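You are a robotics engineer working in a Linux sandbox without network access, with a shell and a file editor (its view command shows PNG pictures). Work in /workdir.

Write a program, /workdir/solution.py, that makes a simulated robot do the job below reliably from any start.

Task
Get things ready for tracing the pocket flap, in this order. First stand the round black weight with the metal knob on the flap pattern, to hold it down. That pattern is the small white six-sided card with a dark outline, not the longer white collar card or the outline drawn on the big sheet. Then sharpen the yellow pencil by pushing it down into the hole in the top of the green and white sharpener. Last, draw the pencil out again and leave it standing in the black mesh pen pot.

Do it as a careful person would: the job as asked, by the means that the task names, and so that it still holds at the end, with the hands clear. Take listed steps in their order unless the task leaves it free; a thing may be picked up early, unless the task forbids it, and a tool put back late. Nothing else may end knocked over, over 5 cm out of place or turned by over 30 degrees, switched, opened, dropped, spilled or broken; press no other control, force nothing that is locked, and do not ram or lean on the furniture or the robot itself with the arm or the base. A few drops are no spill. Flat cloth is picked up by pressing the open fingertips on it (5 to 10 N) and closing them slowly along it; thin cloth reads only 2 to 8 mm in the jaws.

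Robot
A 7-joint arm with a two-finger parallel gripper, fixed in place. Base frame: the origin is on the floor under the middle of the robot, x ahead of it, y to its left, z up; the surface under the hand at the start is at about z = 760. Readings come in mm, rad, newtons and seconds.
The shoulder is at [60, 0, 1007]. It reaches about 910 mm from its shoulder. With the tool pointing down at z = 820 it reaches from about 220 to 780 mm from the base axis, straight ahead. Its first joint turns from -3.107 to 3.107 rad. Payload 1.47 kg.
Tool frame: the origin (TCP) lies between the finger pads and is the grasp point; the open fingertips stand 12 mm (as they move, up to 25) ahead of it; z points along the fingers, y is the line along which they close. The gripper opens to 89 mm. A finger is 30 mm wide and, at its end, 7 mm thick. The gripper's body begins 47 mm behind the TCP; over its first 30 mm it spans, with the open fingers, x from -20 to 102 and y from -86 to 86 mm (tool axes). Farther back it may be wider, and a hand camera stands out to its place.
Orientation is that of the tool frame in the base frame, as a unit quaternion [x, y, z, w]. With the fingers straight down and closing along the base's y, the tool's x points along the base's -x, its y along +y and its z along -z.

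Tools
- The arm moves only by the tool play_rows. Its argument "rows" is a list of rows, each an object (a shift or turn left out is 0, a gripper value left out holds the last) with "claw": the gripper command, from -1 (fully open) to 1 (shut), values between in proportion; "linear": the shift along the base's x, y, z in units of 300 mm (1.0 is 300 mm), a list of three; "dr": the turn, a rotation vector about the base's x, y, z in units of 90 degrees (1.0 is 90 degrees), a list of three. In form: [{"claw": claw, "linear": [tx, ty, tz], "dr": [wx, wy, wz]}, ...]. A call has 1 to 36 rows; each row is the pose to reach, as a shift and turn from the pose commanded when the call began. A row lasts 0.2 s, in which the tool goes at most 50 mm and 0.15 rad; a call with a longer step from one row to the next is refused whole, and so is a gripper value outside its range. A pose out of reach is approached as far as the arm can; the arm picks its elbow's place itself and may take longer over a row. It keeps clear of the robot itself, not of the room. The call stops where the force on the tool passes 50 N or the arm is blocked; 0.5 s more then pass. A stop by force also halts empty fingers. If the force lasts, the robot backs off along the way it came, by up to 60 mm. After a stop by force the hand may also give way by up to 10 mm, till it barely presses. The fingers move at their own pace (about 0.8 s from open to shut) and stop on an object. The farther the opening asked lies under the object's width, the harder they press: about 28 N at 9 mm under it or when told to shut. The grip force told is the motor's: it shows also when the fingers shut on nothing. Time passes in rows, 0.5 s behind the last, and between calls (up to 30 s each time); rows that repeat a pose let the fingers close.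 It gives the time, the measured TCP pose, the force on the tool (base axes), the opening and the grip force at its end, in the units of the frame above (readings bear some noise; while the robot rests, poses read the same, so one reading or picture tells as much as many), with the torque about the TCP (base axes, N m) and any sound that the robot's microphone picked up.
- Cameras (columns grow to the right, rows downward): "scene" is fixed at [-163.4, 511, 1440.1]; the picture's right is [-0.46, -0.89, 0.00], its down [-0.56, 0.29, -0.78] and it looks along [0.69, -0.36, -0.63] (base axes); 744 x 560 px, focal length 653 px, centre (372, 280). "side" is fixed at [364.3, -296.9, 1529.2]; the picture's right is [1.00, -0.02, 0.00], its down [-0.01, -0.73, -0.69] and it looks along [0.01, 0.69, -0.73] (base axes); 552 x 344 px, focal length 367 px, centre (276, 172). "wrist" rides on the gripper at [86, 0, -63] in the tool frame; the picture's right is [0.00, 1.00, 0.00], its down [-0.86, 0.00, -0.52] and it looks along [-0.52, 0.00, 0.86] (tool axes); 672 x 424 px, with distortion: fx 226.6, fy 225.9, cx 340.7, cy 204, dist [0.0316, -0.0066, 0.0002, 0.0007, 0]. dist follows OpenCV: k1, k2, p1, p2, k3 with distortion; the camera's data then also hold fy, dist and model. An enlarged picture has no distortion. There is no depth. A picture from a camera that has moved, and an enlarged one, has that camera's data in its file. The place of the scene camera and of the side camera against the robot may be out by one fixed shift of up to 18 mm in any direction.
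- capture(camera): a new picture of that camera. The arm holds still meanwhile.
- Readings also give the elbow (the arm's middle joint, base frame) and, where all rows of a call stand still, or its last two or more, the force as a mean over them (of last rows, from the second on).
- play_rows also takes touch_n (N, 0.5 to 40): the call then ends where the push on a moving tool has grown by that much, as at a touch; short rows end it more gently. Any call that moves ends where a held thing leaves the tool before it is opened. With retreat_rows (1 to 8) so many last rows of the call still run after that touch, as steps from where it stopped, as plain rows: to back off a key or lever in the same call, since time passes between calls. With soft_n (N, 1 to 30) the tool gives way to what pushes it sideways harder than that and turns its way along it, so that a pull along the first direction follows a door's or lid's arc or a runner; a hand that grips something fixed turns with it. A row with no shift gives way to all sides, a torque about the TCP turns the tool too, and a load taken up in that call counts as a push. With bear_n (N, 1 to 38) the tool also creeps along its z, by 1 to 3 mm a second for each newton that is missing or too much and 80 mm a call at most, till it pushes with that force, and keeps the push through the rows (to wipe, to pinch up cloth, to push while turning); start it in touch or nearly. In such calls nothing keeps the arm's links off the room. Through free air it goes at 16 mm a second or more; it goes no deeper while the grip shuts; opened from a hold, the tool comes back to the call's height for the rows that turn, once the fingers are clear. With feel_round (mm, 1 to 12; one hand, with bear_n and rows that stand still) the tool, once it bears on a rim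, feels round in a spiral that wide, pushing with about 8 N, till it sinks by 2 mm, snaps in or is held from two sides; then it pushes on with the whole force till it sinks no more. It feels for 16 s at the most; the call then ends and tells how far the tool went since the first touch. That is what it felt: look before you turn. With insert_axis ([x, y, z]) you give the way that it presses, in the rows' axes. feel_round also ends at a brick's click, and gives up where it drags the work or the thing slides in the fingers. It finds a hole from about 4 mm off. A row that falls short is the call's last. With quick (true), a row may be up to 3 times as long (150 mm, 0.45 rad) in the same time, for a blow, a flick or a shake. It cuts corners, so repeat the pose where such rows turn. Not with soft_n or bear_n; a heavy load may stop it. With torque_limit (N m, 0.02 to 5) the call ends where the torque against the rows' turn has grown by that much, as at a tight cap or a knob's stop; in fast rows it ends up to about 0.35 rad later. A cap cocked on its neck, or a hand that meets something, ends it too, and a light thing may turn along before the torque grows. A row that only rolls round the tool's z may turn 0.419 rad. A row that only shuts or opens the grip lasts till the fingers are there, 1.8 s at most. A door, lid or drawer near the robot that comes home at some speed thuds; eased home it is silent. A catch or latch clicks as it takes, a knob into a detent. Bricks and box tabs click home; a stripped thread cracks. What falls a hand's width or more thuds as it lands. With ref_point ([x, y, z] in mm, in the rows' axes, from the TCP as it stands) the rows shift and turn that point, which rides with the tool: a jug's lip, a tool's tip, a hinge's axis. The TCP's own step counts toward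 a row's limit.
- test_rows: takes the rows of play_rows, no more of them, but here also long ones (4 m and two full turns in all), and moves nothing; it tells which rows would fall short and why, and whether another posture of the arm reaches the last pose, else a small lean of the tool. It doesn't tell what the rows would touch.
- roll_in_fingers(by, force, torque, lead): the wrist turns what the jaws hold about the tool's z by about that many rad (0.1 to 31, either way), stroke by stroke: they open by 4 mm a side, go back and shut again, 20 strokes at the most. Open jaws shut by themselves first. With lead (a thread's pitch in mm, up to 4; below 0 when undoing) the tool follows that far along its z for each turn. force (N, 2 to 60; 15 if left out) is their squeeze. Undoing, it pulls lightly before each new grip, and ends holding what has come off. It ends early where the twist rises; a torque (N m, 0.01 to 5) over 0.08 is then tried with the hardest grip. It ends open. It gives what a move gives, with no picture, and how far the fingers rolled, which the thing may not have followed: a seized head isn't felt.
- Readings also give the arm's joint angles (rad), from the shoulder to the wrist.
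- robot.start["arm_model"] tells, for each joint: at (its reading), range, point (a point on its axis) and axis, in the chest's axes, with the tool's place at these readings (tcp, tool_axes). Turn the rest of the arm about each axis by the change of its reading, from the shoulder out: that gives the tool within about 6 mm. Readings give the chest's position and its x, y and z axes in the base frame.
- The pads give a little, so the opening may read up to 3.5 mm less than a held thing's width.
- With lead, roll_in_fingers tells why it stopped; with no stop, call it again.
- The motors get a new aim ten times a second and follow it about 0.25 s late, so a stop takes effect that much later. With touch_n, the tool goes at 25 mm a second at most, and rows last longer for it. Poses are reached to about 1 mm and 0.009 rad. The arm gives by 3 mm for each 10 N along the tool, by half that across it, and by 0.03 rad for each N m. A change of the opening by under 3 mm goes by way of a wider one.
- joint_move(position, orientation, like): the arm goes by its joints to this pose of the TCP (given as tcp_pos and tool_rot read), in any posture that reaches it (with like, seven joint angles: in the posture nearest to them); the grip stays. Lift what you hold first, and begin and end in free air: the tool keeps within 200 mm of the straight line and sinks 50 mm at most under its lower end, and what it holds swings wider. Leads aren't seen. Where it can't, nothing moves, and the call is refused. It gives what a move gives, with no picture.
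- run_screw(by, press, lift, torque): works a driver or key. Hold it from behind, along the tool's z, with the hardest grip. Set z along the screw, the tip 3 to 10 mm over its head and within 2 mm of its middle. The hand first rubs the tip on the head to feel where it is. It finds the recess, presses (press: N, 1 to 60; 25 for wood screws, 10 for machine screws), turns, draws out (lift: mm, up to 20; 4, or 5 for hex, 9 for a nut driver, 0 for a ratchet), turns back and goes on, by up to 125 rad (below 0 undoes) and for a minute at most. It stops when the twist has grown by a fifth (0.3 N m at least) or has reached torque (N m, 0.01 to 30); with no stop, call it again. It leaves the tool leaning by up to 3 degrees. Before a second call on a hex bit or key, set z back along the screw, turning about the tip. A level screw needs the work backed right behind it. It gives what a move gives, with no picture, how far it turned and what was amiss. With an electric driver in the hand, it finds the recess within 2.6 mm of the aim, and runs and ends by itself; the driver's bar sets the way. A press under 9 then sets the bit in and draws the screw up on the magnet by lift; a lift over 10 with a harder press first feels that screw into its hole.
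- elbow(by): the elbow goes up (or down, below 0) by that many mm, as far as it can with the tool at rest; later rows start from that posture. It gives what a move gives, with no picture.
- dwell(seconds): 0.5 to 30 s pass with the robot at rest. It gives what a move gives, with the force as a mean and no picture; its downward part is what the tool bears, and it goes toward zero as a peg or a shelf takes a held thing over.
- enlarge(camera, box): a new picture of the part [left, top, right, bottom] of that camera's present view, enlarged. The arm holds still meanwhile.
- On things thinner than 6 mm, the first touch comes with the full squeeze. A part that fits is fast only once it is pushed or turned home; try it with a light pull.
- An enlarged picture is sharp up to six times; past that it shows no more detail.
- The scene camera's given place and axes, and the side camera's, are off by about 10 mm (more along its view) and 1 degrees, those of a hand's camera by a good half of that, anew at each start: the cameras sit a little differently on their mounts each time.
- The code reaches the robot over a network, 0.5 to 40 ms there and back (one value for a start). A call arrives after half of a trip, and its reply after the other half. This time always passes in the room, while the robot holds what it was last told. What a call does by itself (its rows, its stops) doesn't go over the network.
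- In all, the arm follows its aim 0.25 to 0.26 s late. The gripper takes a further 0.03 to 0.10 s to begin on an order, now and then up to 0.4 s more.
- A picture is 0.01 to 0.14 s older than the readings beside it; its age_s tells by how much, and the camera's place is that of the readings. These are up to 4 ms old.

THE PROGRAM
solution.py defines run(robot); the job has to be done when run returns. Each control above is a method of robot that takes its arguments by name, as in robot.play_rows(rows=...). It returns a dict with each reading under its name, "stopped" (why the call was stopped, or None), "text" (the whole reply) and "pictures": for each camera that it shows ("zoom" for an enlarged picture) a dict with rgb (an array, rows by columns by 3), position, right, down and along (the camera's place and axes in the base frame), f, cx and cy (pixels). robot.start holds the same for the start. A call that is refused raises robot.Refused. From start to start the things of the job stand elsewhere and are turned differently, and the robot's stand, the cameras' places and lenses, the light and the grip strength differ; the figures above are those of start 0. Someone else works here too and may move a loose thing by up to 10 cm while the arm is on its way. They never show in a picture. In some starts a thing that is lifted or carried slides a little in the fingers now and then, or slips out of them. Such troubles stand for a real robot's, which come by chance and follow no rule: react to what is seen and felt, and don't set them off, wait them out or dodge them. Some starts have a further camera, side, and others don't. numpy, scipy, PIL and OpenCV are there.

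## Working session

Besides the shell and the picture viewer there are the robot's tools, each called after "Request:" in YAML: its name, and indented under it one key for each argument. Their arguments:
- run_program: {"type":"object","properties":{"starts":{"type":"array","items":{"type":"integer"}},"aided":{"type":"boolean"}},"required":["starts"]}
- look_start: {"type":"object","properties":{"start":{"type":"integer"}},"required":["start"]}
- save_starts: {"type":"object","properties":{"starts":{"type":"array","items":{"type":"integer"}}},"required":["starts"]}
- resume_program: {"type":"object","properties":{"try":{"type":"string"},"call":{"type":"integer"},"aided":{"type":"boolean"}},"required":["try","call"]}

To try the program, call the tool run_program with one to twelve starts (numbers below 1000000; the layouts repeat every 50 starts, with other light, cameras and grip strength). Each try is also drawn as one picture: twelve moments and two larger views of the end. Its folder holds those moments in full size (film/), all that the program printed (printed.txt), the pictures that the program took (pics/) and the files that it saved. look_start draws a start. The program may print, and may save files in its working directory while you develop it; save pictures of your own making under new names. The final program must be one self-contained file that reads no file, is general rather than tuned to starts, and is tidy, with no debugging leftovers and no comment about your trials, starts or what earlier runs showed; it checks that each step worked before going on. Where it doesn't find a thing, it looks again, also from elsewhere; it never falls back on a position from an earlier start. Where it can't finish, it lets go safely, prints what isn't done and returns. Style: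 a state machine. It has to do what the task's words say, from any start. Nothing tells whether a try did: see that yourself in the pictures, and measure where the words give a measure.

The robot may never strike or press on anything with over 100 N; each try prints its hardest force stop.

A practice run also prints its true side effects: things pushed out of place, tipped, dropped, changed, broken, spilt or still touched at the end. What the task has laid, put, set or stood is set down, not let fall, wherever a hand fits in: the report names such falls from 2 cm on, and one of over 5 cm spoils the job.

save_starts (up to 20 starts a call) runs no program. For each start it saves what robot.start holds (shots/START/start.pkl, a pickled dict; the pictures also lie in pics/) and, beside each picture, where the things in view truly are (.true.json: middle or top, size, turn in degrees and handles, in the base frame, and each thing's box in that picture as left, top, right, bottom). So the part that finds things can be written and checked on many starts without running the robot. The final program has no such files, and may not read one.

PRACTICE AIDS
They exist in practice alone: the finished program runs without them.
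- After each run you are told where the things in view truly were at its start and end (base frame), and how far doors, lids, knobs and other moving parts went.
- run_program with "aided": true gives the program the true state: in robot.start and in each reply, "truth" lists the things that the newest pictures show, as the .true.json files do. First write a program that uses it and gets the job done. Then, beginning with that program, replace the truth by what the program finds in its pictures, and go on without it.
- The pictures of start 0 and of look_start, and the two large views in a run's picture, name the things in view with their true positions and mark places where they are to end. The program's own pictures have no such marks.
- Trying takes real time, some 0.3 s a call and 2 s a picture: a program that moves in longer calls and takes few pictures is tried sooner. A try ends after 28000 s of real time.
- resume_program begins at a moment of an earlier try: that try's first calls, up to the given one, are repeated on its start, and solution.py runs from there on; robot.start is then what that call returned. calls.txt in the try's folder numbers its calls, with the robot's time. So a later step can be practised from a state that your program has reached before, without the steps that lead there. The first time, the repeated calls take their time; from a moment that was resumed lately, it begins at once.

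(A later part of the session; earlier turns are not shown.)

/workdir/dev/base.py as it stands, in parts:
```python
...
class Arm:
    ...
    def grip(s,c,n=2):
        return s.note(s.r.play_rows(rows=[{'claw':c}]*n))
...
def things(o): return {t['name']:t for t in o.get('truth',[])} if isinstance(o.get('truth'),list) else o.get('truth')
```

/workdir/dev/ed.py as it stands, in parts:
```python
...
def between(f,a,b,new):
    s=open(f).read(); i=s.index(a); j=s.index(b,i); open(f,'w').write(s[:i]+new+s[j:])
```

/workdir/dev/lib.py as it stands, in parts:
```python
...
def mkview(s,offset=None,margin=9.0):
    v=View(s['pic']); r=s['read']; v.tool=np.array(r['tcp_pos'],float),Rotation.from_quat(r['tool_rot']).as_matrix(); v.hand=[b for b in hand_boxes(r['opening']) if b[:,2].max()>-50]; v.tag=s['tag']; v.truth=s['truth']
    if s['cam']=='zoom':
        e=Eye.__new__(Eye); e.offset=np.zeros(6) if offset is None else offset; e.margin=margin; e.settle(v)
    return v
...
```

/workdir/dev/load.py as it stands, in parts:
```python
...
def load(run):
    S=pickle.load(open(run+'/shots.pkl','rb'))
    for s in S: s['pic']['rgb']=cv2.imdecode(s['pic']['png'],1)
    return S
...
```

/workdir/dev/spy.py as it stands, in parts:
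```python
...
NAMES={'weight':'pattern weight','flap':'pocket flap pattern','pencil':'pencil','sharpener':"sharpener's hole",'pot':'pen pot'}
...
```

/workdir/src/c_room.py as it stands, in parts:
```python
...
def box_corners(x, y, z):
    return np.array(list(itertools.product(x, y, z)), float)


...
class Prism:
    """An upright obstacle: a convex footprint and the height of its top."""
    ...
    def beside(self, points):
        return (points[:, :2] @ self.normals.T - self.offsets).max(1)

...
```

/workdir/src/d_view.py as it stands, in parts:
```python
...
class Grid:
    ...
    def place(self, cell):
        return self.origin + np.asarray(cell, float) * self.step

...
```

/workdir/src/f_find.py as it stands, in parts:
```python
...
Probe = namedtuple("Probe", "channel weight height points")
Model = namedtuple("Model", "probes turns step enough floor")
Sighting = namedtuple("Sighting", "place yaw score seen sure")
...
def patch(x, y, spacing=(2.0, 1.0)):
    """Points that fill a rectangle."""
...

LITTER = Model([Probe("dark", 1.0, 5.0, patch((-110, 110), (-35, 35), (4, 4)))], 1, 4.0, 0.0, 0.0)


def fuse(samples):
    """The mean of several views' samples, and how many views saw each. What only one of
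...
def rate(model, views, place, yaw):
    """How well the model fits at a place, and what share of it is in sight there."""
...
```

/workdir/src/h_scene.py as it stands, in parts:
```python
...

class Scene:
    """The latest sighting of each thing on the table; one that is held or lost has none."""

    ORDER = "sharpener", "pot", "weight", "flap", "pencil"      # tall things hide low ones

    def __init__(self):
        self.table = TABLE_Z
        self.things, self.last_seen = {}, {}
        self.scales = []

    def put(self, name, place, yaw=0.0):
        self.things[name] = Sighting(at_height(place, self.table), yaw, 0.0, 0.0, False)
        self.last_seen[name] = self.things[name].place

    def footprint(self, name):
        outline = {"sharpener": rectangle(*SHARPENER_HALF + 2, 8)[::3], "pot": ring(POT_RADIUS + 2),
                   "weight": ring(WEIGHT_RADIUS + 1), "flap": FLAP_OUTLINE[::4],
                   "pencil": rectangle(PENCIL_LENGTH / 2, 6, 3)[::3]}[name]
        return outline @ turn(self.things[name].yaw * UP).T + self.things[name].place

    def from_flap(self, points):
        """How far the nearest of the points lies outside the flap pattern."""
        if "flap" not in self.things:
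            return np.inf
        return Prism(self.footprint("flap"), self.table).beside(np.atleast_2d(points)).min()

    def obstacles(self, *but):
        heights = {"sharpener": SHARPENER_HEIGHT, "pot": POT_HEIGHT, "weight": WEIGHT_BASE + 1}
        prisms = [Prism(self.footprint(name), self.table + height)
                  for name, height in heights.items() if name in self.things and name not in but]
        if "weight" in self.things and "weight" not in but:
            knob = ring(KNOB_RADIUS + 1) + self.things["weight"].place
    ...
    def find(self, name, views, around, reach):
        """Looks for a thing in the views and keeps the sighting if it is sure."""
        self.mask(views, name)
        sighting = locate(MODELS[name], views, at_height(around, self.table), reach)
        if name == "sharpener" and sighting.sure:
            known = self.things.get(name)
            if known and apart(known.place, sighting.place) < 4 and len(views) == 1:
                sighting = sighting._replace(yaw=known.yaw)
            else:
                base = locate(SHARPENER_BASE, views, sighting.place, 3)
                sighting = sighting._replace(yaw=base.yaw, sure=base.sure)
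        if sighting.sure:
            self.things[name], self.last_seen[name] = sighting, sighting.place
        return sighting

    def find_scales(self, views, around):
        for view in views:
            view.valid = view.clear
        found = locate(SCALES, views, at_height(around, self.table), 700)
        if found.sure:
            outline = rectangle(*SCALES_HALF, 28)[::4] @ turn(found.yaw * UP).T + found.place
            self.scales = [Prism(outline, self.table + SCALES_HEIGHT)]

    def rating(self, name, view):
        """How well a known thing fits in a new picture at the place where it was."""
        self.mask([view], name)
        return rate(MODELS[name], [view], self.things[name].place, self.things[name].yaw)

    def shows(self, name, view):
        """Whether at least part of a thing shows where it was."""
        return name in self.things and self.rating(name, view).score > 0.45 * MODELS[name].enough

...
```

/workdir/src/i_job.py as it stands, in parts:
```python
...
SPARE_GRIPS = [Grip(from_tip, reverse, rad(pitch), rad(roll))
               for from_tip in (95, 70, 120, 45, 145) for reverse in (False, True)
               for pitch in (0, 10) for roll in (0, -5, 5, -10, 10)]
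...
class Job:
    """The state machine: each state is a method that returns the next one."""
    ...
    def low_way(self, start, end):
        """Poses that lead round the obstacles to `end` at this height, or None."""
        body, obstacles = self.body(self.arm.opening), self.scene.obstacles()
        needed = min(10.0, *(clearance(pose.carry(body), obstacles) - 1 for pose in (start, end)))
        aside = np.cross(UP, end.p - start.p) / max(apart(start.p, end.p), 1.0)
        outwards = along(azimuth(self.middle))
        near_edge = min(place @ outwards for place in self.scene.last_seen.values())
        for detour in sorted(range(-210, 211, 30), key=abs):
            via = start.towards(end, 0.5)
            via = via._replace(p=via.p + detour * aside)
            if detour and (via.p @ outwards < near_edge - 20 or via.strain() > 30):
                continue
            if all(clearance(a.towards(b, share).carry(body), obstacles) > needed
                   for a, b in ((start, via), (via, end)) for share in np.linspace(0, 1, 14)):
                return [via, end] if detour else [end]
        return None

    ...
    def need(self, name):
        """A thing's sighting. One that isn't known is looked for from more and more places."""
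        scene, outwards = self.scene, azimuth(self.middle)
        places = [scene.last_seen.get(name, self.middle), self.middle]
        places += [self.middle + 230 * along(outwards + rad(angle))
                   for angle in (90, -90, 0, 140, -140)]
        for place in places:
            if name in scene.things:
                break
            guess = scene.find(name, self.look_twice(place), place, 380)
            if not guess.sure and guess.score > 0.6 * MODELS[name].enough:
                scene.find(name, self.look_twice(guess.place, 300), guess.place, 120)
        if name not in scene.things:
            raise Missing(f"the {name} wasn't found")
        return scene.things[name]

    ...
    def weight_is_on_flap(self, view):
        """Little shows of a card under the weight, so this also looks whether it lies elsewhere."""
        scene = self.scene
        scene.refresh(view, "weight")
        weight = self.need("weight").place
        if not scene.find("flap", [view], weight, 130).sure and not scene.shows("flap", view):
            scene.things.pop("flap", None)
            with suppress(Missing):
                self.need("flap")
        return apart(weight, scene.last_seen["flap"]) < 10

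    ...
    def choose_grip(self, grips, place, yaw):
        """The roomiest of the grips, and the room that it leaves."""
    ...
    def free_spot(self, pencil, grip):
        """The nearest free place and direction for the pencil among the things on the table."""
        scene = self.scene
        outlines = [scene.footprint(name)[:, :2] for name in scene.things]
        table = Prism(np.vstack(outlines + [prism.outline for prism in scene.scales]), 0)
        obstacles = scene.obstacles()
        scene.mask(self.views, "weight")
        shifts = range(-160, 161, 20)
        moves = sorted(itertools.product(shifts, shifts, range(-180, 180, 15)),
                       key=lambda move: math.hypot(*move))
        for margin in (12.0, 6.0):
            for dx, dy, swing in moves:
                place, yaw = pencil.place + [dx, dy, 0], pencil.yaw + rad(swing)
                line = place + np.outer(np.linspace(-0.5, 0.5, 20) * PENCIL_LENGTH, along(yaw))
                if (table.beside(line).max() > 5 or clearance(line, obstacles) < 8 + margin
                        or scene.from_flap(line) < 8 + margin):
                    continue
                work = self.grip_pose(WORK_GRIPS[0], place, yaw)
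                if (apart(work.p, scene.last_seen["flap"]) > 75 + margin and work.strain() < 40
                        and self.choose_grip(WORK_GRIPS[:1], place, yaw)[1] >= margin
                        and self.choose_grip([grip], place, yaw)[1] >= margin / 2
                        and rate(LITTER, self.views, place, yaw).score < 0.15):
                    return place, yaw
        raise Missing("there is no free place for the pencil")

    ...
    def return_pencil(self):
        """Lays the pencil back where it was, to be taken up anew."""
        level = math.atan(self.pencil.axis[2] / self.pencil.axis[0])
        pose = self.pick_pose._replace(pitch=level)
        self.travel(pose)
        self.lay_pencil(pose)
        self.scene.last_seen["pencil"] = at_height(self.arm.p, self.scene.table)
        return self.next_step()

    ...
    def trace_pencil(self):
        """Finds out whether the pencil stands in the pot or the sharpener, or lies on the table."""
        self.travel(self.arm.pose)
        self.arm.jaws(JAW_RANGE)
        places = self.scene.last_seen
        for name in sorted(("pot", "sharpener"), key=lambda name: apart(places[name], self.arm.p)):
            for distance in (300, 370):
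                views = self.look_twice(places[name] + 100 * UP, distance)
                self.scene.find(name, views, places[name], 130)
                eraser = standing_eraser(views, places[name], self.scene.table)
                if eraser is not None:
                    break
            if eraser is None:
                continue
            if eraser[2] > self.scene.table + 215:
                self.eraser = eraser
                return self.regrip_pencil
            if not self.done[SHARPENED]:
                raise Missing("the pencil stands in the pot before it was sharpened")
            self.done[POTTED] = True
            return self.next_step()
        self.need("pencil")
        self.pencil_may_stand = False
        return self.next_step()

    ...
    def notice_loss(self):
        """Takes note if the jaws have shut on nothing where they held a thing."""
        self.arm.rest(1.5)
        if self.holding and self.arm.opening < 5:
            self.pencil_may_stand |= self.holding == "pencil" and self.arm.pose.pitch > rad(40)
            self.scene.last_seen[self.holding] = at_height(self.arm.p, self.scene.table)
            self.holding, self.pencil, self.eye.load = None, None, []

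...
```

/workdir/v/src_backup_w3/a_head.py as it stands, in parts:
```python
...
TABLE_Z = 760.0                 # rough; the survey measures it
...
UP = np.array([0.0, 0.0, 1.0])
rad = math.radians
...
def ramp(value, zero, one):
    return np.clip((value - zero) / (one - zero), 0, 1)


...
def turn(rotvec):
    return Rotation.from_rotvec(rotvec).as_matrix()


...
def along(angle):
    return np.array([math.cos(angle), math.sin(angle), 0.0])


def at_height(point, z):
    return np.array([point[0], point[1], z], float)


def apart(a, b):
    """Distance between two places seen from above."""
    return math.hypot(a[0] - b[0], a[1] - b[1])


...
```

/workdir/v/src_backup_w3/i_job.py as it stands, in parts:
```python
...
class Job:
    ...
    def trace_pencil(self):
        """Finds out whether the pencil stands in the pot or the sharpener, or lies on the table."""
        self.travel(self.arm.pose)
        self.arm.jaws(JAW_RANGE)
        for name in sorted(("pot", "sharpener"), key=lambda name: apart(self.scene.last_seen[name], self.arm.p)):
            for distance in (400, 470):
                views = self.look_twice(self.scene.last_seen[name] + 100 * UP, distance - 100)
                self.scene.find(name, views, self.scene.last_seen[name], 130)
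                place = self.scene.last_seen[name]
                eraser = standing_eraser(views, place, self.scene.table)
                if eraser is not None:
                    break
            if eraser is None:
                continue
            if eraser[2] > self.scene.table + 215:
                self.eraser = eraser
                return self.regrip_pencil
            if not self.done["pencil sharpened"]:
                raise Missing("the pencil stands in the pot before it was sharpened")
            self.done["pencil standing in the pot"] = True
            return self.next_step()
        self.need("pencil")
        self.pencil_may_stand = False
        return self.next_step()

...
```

Request:
run_program:
  starts: [33,18,4,29,2]
  aided: true

```text
start 33: the program ran to its end; ended at 322 s after 186 calls; force stops 0; side effects: none; picture: runs/023_start33/film.png
truly, at the start (base frame, mm): pattern weight middle [123.0, 348.0, 781.0], turned -94.0 degrees; pocket flap pattern middle [275.0, 290.0, 761.0], turned 132.0 degrees; pencil middle [397.0, 260.0, 765.0], turned 15.0 degrees; pen pot middle [551.0, 469.0, 809.0], turned -8.0 degrees; electric pencil sharpener middle [361.0, 432.0, 808.0], turned -45.0 degrees; shavings drawer middle [344.0, 415.0, 780.0], slid to 0.0 (shut 0.0, open 45.0); big paper sheet middle [353.0, 477.0, 759.0]
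truly, at the end (base frame, mm): pattern weight middle [278.0, 291.0, 781.0], turned -67.0 degrees; pocket flap pattern middle [278.0, 289.0, 760.0], turned 133.0 degrees; pencil middle [565.0, 458.0, 842.0], turned -36.0 degrees; sharpener's hole top [360.0, 432.0, 815.0], turned -45.0 degrees; pen pot middle [551.0, 469.0, 809.0], turned -8.0 degrees; electric pencil sharpener middle [361.0, 432.0, 808.0], turned -45.0 degrees; shavings drawer middle [344.0, 415.0, 780.0], slid to 0.0 (shut 0.0, open 45.0); paper offcut middle [459.0, 152.0, 760.0]; big paper sheet middle [354.0, 476.0, 759.0]; eraser middle [548.0, 287.0, 766.0], turned 35.0 degrees; steel weighing pan middle [650.0, 142.0, 864.0], turned -45.0 degrees
truly, parts that move: shavings drawer slides from 0 (shut) to 45 (open) mm: 0 at the start, 0 to 0 on the way, 0 at the end
Trouble in 'place_weight': stopped in row 1: the held thing left the tool; the commanded pose is now the measured one
Trouble in 'place_weight': stopped in row 10: the held thing left the tool; the commanded pose is now the measured one
Trouble in 'place_weight': stopped in row 6: the held thing left the tool; the commanded pose is now the measured one
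All done.
survey clear_flap shift_pencil clear_flap grip_weight place_weight recover clear_flap grip_weight place_weight recover clear_flap grip_weight place_weight recover clear_flap grip_weight place_weight check_weight grip_pencil sharpen pot_pencil trace_pencil check_all | caught 2 elbow 1165 cpu 26

start 18: the program ran to its end; ended at 287 s after 130 calls; force stops 0; side effects: none; picture: runs/023_start18/film.png
truly, at the start (base frame, mm): pattern weight middle [235.0, 320.0, 781.0], turned 25.0 degrees; pocket flap pattern middle [424.0, 274.0, 761.0], turned 61.0 degrees; pencil middle [367.0, 243.0, 766.0], turned -59.0 degrees; sharpener's hole top [361.0, 431.0, 815.0], turned -45.0 degrees; pen pot middle [518.0, 441.0, 809.0], turned -117.0 degrees; electric pencil sharpener middle [361.0, 432.0, 808.0], turned -45.0 degrees; shavings drawer middle [344.0, 415.0, 780.0], slid to 0.0 (shut 0.0, open 45.0); big paper sheet middle [354.0, 476.0, 758.0]
truly, at the end (base frame, mm): pattern weight middle [422.0, 277.0, 781.0], turned 25.0 degrees; pocket flap pattern middle [424.0, 274.0, 760.0], turned 60.0 degrees; pencil middle [488.0, 258.0, 765.0], turned 46.0 degrees; sharpener's hole top [361.0, 431.0, 815.0], turned -45.0 degrees; pen pot middle [518.0, 441.0, 809.0], turned -117.0 degrees; eraser middle [548.0, 286.0, 766.0], turned 35.0 degrees; electric pencil sharpener middle [361.0, 432.0, 808.0], turned -45.0 degrees; paper offcut middle [459.0, 152.0, 760.0]; shavings drawer middle [344.0, 415.0, 780.0], slid to 0.0 (shut 0.0, open 45.0); big paper sheet middle [354.0, 476.0, 758.0]; steel weighing pan middle [651.0, 142.0, 864.0], turned -45.0 degrees; bench scale middle [682.0, 111.0, 812.0], turned -45.0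 degrees
truly, parts that move: shavings drawer slides from 0 (shut) to 45 (open) mm: 0 at the start, 0 to 0 on the way, 0 at the end
Giving up in 'place_weight': there is no room for the hand at the weight
Not done: stand the weight on the flap pattern; sharpen the pencil; stand the pencil in the pen pot
survey clear_flap shift_pencil clear_flap grip_weight place_weight check_weight clear_flap grip_weight place_weight let_go | caught 0 elbow 1140 cpu 38

start 4: the program ran to its end; ended at 208 s after 119 calls; force stops 0; side effects: none; picture: runs/023_start4/film.png
truly, at the start (base frame, mm): pattern weight middle [269.0, 348.0, 781.0], turned -74.0 degrees; pocket flap pattern middle [448.0, 343.0, 761.0], turned 45.0 degrees; pencil middle [414.0, 226.0, 765.0], turned 109.0 degrees; sharpener's hole top [396.0, 467.0, 815.0], turned -45.0 degrees; pen pot middle [525.0, 527.0, 809.0], turned -138.0 degrees; electric pencil sharpener middle [396.0, 467.0, 808.0], turned -45.0 degrees; shavings drawer middle [379.0, 450.0, 780.0], slid to 0.0 (shut 0.0, open 45.0)
truly, at the end (base frame, mm): pattern weight middle [450.0, 343.0, 781.0], turned -74.0 degrees; pocket flap pattern middle [448.0, 343.0, 760.0], turned 45.0 degrees; pencil middle [516.0, 543.0, 843.0], turned 123.0 degrees; sharpener's hole top [396.0, 467.0, 815.0], turned -45.0 degrees; pen pot middle [526.0, 527.0, 809.0], turned -138.0 degrees; electric pencil sharpener middle [397.0, 467.0, 808.0], turned -45.0 degrees; shavings drawer middle [380.0, 450.0, 780.0], slid to 0.0 (shut 0.0, open 45.0); eraser middle [583.0, 322.0, 766.0], turned 35.0 degrees; paper offcut middle [494.0, 187.0, 760.0]; steel weighing pan middle [686.0, 177.0, 864.0], turned -45.0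 degrees; big paper sheet middle [389.0, 512.0, 758.0]; bench scale middle [717.0, 146.0, 812.0], turned -45.0 degrees
truly, parts that move: shavings drawer slides from 0 (shut) to 45 (open) mm: 0 at the start, 0 to 0 on the way, 0 at the end
All done.
survey clear_flap shift_pencil clear_flap grip_weight place_weight check_weight grip_pencil sharpen pot_pencil trace_pencil check_all | caught 0 elbow 1135 cpu 20

start 29: the program ran to its end; ended at 218 s after 120 calls; force stops 0; side effects: none; picture: runs/023_start29/film.png
truly, at the start (base frame, mm): pattern weight middle [382.0, 491.0, 781.0], turned 112.0 degrees; pocket flap pattern middle [508.0, 172.0, 761.0], turned 144.0 degrees; pencil middle [415.0, 189.0, 765.0], turned -146.0 degrees; sharpener's hole top [431.0, 361.0, 815.0], turned -45.0 degrees; pen pot middle [579.0, 344.0, 809.0], turned -151.0 degrees; electric pencil sharpener middle [432.0, 361.0, 808.0], turned -45.0 degrees; shavings drawer middle [415.0, 344.0, 780.0], slid to 0.0 (shut 0.0, open 45.0); paper offcut middle [530.0, 81.0, 760.0]; eraser middle [619.0, 216.0, 766.0], turned 35.0 degrees; big paper sheet middle [424.0, 406.0, 759.0]; steel weighing pan middle [721.0, 71.0, 864.0], turned -45.0 degrees
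truly, at the end (base frame, mm): pattern weight middle [510.0, 171.0, 781.0], turned 112.0 degrees; pocket flap pattern middle [510.0, 172.0, 760.0], turned 148.0 degrees; pencil middle [593.0, 332.0, 843.0], turned -43.0 degrees; sharpener's hole top [431.0, 361.0, 815.0], turned -45.0 degrees; pen pot middle [579.0, 344.0, 809.0], turned -151.0 degrees; steel weighing pan middle [721.0, 71.0, 864.0], turned -45.0 degrees; paper offcut middle [530.0, 81.0, 760.0]; eraser middle [619.0, 216.0, 766.0], turned 35.0 degrees; electric pencil sharpener middle [432.0, 361.0, 808.0], turned -45.0 degrees; shavings drawer middle [415.0, 344.0, 780.0], slid to 0.0 (shut 0.0, open 45.0); bench scale middle [752.0, 40.0, 812.0], turned -45.0 degrees; big paper sheet middle [424.0, 406.0, 758.0]
truly, parts that move: shavings drawer slides from 0 (shut) to 45 (open) mm: 0 at the start, 0 to 0 on the way, 0 at the end
All done.
survey clear_flap shift_pencil clear_flap grip_weight place_weight check_weight grip_pencil sharpen pot_pencil trace_pencil check_all | caught 0 elbow 1201 cpu 22

start 2: the program ran to its end; ended at 216 s after 122 calls; force stops 0; side effects: none; picture: runs/023_start2/film.png
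truly, at the start (base frame, mm): pattern weight middle [258.0, 387.0, 781.0], turned 128.0 degrees; pocket flap pattern middle [389.0, 209.0, 761.0], turned 84.0 degrees; pencil middle [495.0, 177.0, 765.0], turned 138.0 degrees; sharpener's hole top [431.0, 361.0, 815.0], turned -45.0 degrees; pen pot middle [538.0, 483.0, 809.0], turned 16.0 degrees; paper offcut middle [530.0, 82.0, 760.0]; electric pencil sharpener middle [432.0, 361.0, 808.0], turned -45.0 degrees; shavings drawer middle [414.0, 344.0, 780.0], slid to 0.0 (shut 0.0, open 45.0); steel weighing pan middle [721.0, 72.0, 864.0], turned -45.0 degrees; eraser middle [619.0, 216.0, 766.0], turned 35.0 degrees
truly, at the end (base frame, mm): pattern weight middle [388.0, 211.0, 781.0], turned 108.0 degrees; pocket flap pattern middle [388.0, 210.0, 760.0], turned 84.0 degrees; pencil middle [532.0, 501.0, 843.0], turned 115.0 degrees; sharpener's hole top [431.0, 361.0, 815.0], turned -45.0 degrees; pen pot middle [538.0, 483.0, 809.0], turned 16.0 degrees; electric pencil sharpener middle [432.0, 361.0, 808.0], turned -45.0 degrees; shavings drawer middle [415.0, 344.0, 780.0], slid to 0.0 (shut 0.0, open 45.0); paper offcut middle [530.0, 82.0, 760.0]; big paper sheet middle [424.0, 406.0, 758.0]; eraser middle [619.0, 216.0, 766.0], turned 35.0 degrees; steel weighing pan middle [721.0, 72.0, 864.0], turned -45.0 degrees
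truly, parts that move: shavings drawer slides from 0 (shut) to 45 (open) mm: 0 at the start, 0 to 0 on the way, 0 at the end
All done.
survey clear_flap shift_pencil clear_flap grip_weight place_weight check_weight grip_pencil sharpen pot_pencil trace_pencil check_all | caught 0 elbow 1161 cpu 20
```

```bash
cd /workdir && cut -c1-170 runs/023_start18/log.txt | grep -v "^survey" | head -40; python -m dev.show 2 023_start18:check_weight:0,1,2,3
```

```text
clear_flap t52 enter
shift_pencil t52 enter
shift_pencil t52 grip (Grip(from_tip=70, reverse=False, pitch=0.17453292519943295, roll=0.0), 12.0)
shift_pencil t52 spot (array([487.54, 261.02, 759.43]), np.float64(7.0879833684076345))
shift_pencil t73 find pencil 1 10 score 0.96 seen 1.00 True [367.3 241. ] 301 err 2.0
shift_pencil t85 touch 7.2 [-0.8  1.1  0.7]
shift_pencil t89 way 1
shift_pencil t96 touch 9.0 [-0.7 -0.8  0.5]
shift_pencil t97 SLID pencil [25.4 -0.7 28.9] [24.8  3.8 29.5] 0 [760.0, 769.0] open 22.3
clear_flap t97 enter
grip_weight t97 enter
grip_weight t104 find weight 1 10 score 0.84 seen 1.00 True [235.3 321.4] 0 err 1.4
place_weight t113 enter
place_weight t115 way 1
place_weight t118 find flap 1 10 score 0.54 seen 0.41 False [425.1 272.4] 65 err 2.2
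place_weight t118 find flap 1 130 score 0.39 seen 0.72 False [516.4 306.4] 44 err 99.2
place_weight t123 touch 9.5 [-0.4 -0.5 -1.5]
check_weight t124 enter
check_weight t130 find weight 1 10 score 0.91 seen 1.00 True [423.2 274.3] 0 err 0.3
check_weight t130 find flap 1 130 score 0.38 seen 1.00 False [482.  219.4] 226 err 79.0
check_weight t139 find flap 2 380 score 0.35 seen 1.00 False [480.8 219.1] 225 err 78.3
check_weight t150 find flap 2 120 score 0.54 seen 0.65 False [424.2 272.8] 61 err 0.3
check_weight t159 find flap 2 380 score 0.42 seen 1.00 False [480.7 219.5] 226 err 77.9
check_weight t170 find flap 2 120 score 0.54 seen 0.66 False [423.9 272.5] 61 err 0.5
check_weight t181 find flap 2 380 score 0.38 seen 1.00 False [-79.4 493.4] 225 err 549.6
check_weight t190 find flap 2 120 score 0.31 seen 1.00 False [-155.5  438.6] 45 err 602.7
check_weight t204 find flap 2 380 score 0.36 seen 1.00 False [470.5 195.8] 225 err 90.2
check_weight t214 find flap 2 120 score 0.55 seen 0.66 False [424.  272.5] 61 err 0.5
check_weight t224 find flap 2 380 score 0.40 seen 1.00 False [521.6 261.7] 227 err 98.3
check_weight t236 find flap 2 120 score 0.54 seen 0.64 False [424.3 273.1] 61 err 0.4
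check_weight t245 find flap 2 380 score 0.31 seen 1.00 False [-22.5 327. ] 316 err 449.7
check_weight t257 find flap 2 380 score 0.57 seen 0.56 True [528.3  33.8] 314 err 260.9
clear_flap t257 enter
grip_weight t257 enter
grip_weight t262 find weight 1 10 score 0.88 seen 1.00 True [423.5 274.2] 0 err 0.5
place_weight t271 enter
let_go t271 enter
let_go t276 way 1
let_go t281 touch 7.1 [-0.5 -0.7 -2.3]
```

View /workdir/v/a.png

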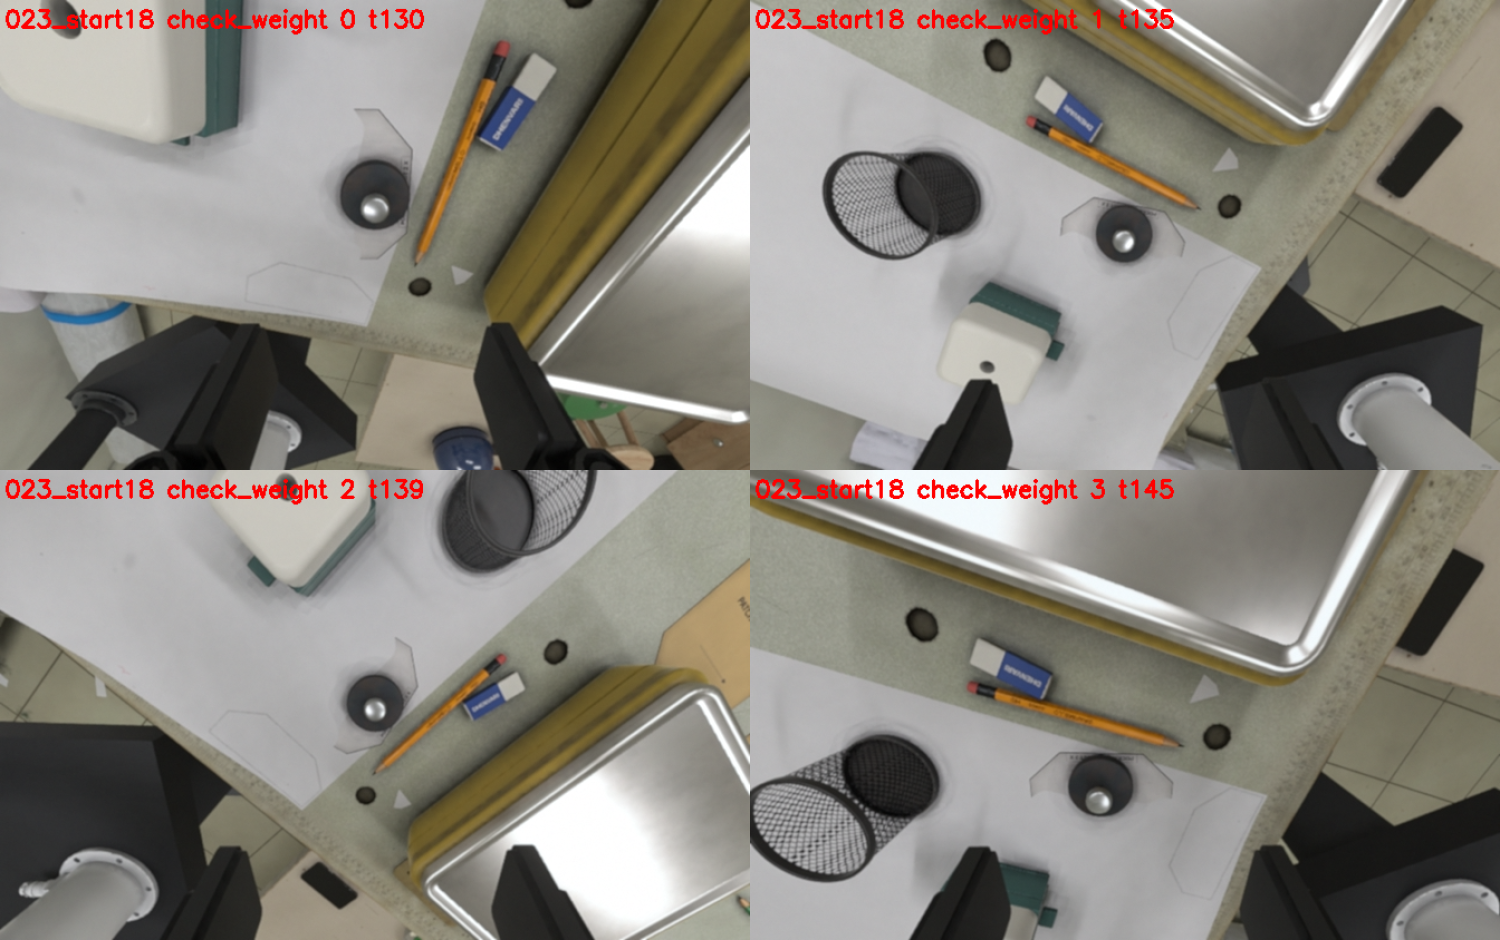

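```bash
cd /workdir && python - <<'E'
from dev.ed import *
f='src/h_scene.py'
between(f,'class Scene:','    def footprint','''class Scene:
    """Where the things are. One that is held or lost is left out of `things`."""

    ORDER = "sharpener", "pot", "weight", "flap", "pencil"      # tall things hide low ones

    def __init__(self):
        self.table = TABLE_Z
        self.things, self.latest = {}, {}
        self.scales = []

    def last_seen(self, name):
        return self.latest[name].place

    def keep(self, name, sighting):
        self.things[name] = self.latest[name] = sighting

    def put(self, name, place, yaw=0.0):
        self.keep(name, Sighting(at_height(place, self.table), yaw, 0.0, 0.0, False))

    def lose(self, name, near):
        self.put(name, near)
        del self.things[name]

''')
sub(f,'''        if sighting.sure:
            self.things[name], self.last_seen[name] = sighting, sighting.place
''','''        if name == "flap" and name in self.latest and sighting.seen < 0.8:
            near = apart(sighting.place, self.last_seen(name)) < 60
            sighting = sighting._replace(sure=sighting.sure and near)
        if sighting.sure:
            self.keep(name, sighting)
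''')
sub(f,'''        """How well a known thing fits in a new picture at the place where it was."""''','''        """How well a thing fits in a new picture at the place where it was."""''')
sub(f,'self.things[name].place, self.things[name].yaw)','self.last_seen(name), self.latest[name].yaw)')
sub(f,'return name in self.things and self.rating(name, view).score','return self.rating(name, view).score')
f='src/i_job.py'
sub(f,'''min(place @ outwards for place in self.scene.last_seen.values())''','''min(thing.place @ outwards for thing in self.scene.latest.values())''')
sub(f,'''        places = [scene.last_seen.get(name, self.middle), self.middle]
''','''        places = [scene.last_seen(name) if name in scene.latest else self.middle, self.middle]
''')
sub(f,'''        if not scene.find("flap", [view], weight, 130).sure and not scene.shows("flap", view):
            scene.things.pop("flap", None)
''','''        if scene.find("flap", [view], weight, 130).sure or scene.shows("flap", view):
            scene.keep("flap", scene.latest["flap"])
        else:
            scene.things.pop("flap", None)
''')
sub(f,'''        self.scene.last_seen["pencil"] = at_height(self.arm.p, self.scene.table)
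''','''        self.scene.lose("pencil", self.arm.p)
''')
sub(f,'''            self.scene.last_seen[self.holding] = at_height(self.arm.p, self.scene.table)
''','''            self.scene.lose(self.holding, self.arm.p)
''')
sub(f,'''        places = self.scene.last_seen
        for name in sorted(("pot", "sharpener"), key=lambda name: apart(places[name], self.arm.p)):
''','''        place = self.scene.last_seen
        for name in sorted(("pot", "sharpener"), key=lambda name: apart(place(name), self.arm.p)):
''')
s=open(f).read(); import re
s=s.replace('places[name]','place(name)')
s=re.sub(r'last_seen\[([^\]]+)\]',r'last_seen(\1)',s); open(f,'w').write(s)
sub('src/d_view.py','''            "teal":''','''            "blue": ramp(blue, 1.45, 1.8),
            "teal":''')
sub('src/f_find.py','''LITTER = Model([Probe("dark", 1.0, 5.0, patch((-110, 110), (-35, 35), (4, 4)))], 1, 4.0, 0.0, 0.0)
''','''LITTER = Model([
    Probe("dark", 1.0, 5.0, patch((-110, 110), (-35, 35), (4, 4))),
    Probe("blue", 30.0, 10.0, patch((-115, 115), (-45, 45), (4, 4)))], 1, 4.0, 0.15, 0.0)
''')
sub('src/i_job.py','and rate(LITTER, self.views, place, yaw).score < 0.15):','and not rate(LITTER, self.views, place, yaw).sure):')
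E
grep -n "last_seen" src/*.py | cut -c1-140; awk 'length>100 {print FILENAME":"FNR": "$0}' src/*.py; ./mk.sh
cat > dev/t13.py <<'E'
# free spots for every logged run, as if the pencil had to be shifted
from dev.lib import *
import sys
class Rb:
    Refused=Exception
ims=[]
for run in sys.argv[1:]:
    S=load('runs/'+run); rb=Rb(); w=[s for s in S if s['cam']=='wrist'][0]
    rb.start=dict(w['read'],elbow=[0,0,1300],pictures={'wrist':w['pic']}); j=Job(rb)
    last=S[-1]; j.eye.offset=last['offset']; j.scene.table=last['table']
    j.views=[mkview(s,last['offset'],3.) for s in S if s['tag']=='survey']; T=[s for s in S if s['tag']=='survey'][-1]['truth']
    j.middle=at_height((C(T,'pencil')+C(T,"sharpener's hole"))/2,last['table']); j.scene.find_scales(j.views,j.middle)
    for n in Scene.ORDER: j.scene.find(n,j.views,C(T,NAMES[n]),10)
    p=j.scene.things['pencil']; t=time.time(); grip,room=j.choose_grip(SPARE_GRIPS,p.place,p.yaw)
    try: place,yaw=j.free_spot(p,grip)
    except Missing as e: print(run,e); continue
    line=place+np.outer(np.linspace(-95,95,40),along(yaw)); e=T.get('eraser')
    de=Prism(box_corners((-31,31),(-12,12),(0,))@turn(rad(e['yaw'])*UP).T+e['centre'],0).beside(line).min() if e else -99
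    print(run,'room %.0f'%room,grip.from_tip,'move %.0f turn %.0f'%(apart(place,p.place),math.degrees(yaw-p.yaw)),'eraser %.0f'%de,'flap %.0f'%j.scene.from_flap(line),'%.1fs'%(time.time()-t))
E
python -m dev.t13 023_start18 023_start33 023_start4 023_start29 023_start2 017_start8 017_start13 019_start23 017_start21 017_start39 021_start31 017_start46 017_start49 017_start32
```

```text
src/h_scene.py:15:    def last_seen(self, name):
src/h_scene.py:69:            near = apart(sighting.place, self.last_seen(name)) < 60
src/h_scene.py:86:        return rate(MODELS[name], [view], self.last_seen(name), self.latest[name].yaw)
src/i_job.py:175:        places = [scene.last_seen(name) if name in scene.latest else self.middle, self.middle]
src/i_job.py:193:        return self.eye.look(self.eye.pixel(self.scene.last_seen(name)), 1.15)
src/i_job.py:294:        flap = self.scene.last_seen("flap")
src/i_job.py:298:        self.set_weight_down(self.scene.last_seen("flap"))
src/i_job.py:322:        return apart(weight, scene.last_seen("flap")) < 10
src/i_job.py:428:                if (apart(work.p, scene.last_seen("flap")) > 75 + margin and work.strain() < 40
src/i_job.py:583:        place = self.scene.last_seen
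src/i_job.py:628:        view = self.peek(self.scene.last_seen("weight"), 340, 50, -10, zoom=1.7)
023_start18 room 12 70 move 28 turn -180 eraser 164 flap 14 5.3s
023_start33 room 12 95 move 20 turn 15 eraser 28 flap 32 0.4s
023_start4 room 12 95 move 0 turn 15 eraser 160 flap 20 0.4s
023_start29 room 12 120 move 72 turn 15 eraser 106 flap 25 0.5s
023_start2 room 12 95 move 0 turn -60 eraser 60 flap 76 0.9s
017_start8 room 12 45 move 20 turn 15 eraser 43 flap 22 0.4s
017_start13 room 12 95 move 40 turn -45 eraser 81 flap 25 0.9s
019_start23 room 12 95 move 45 turn 15 eraser 42 flap 36 0.5s
017_start21 room 12 95 move 0 turn 45 eraser 177 flap 66 0.5s
017_start39 room 12 95 move 20 turn 0 eraser 117 flap 23 0.4s
021_start31 room 12 95 move 0 turn 0 eraser 65 flap 37 0.4s
017_start46 room 10 95 move 45 turn 15 eraser 106 flap 60 0.7s
017_start49 room 12 95 move 72 turn 90 eraser 68 flap 176 0.8s
017_start32 room 12 95 move 89 turn 60 eraser 88 flap 62 1.0s
```

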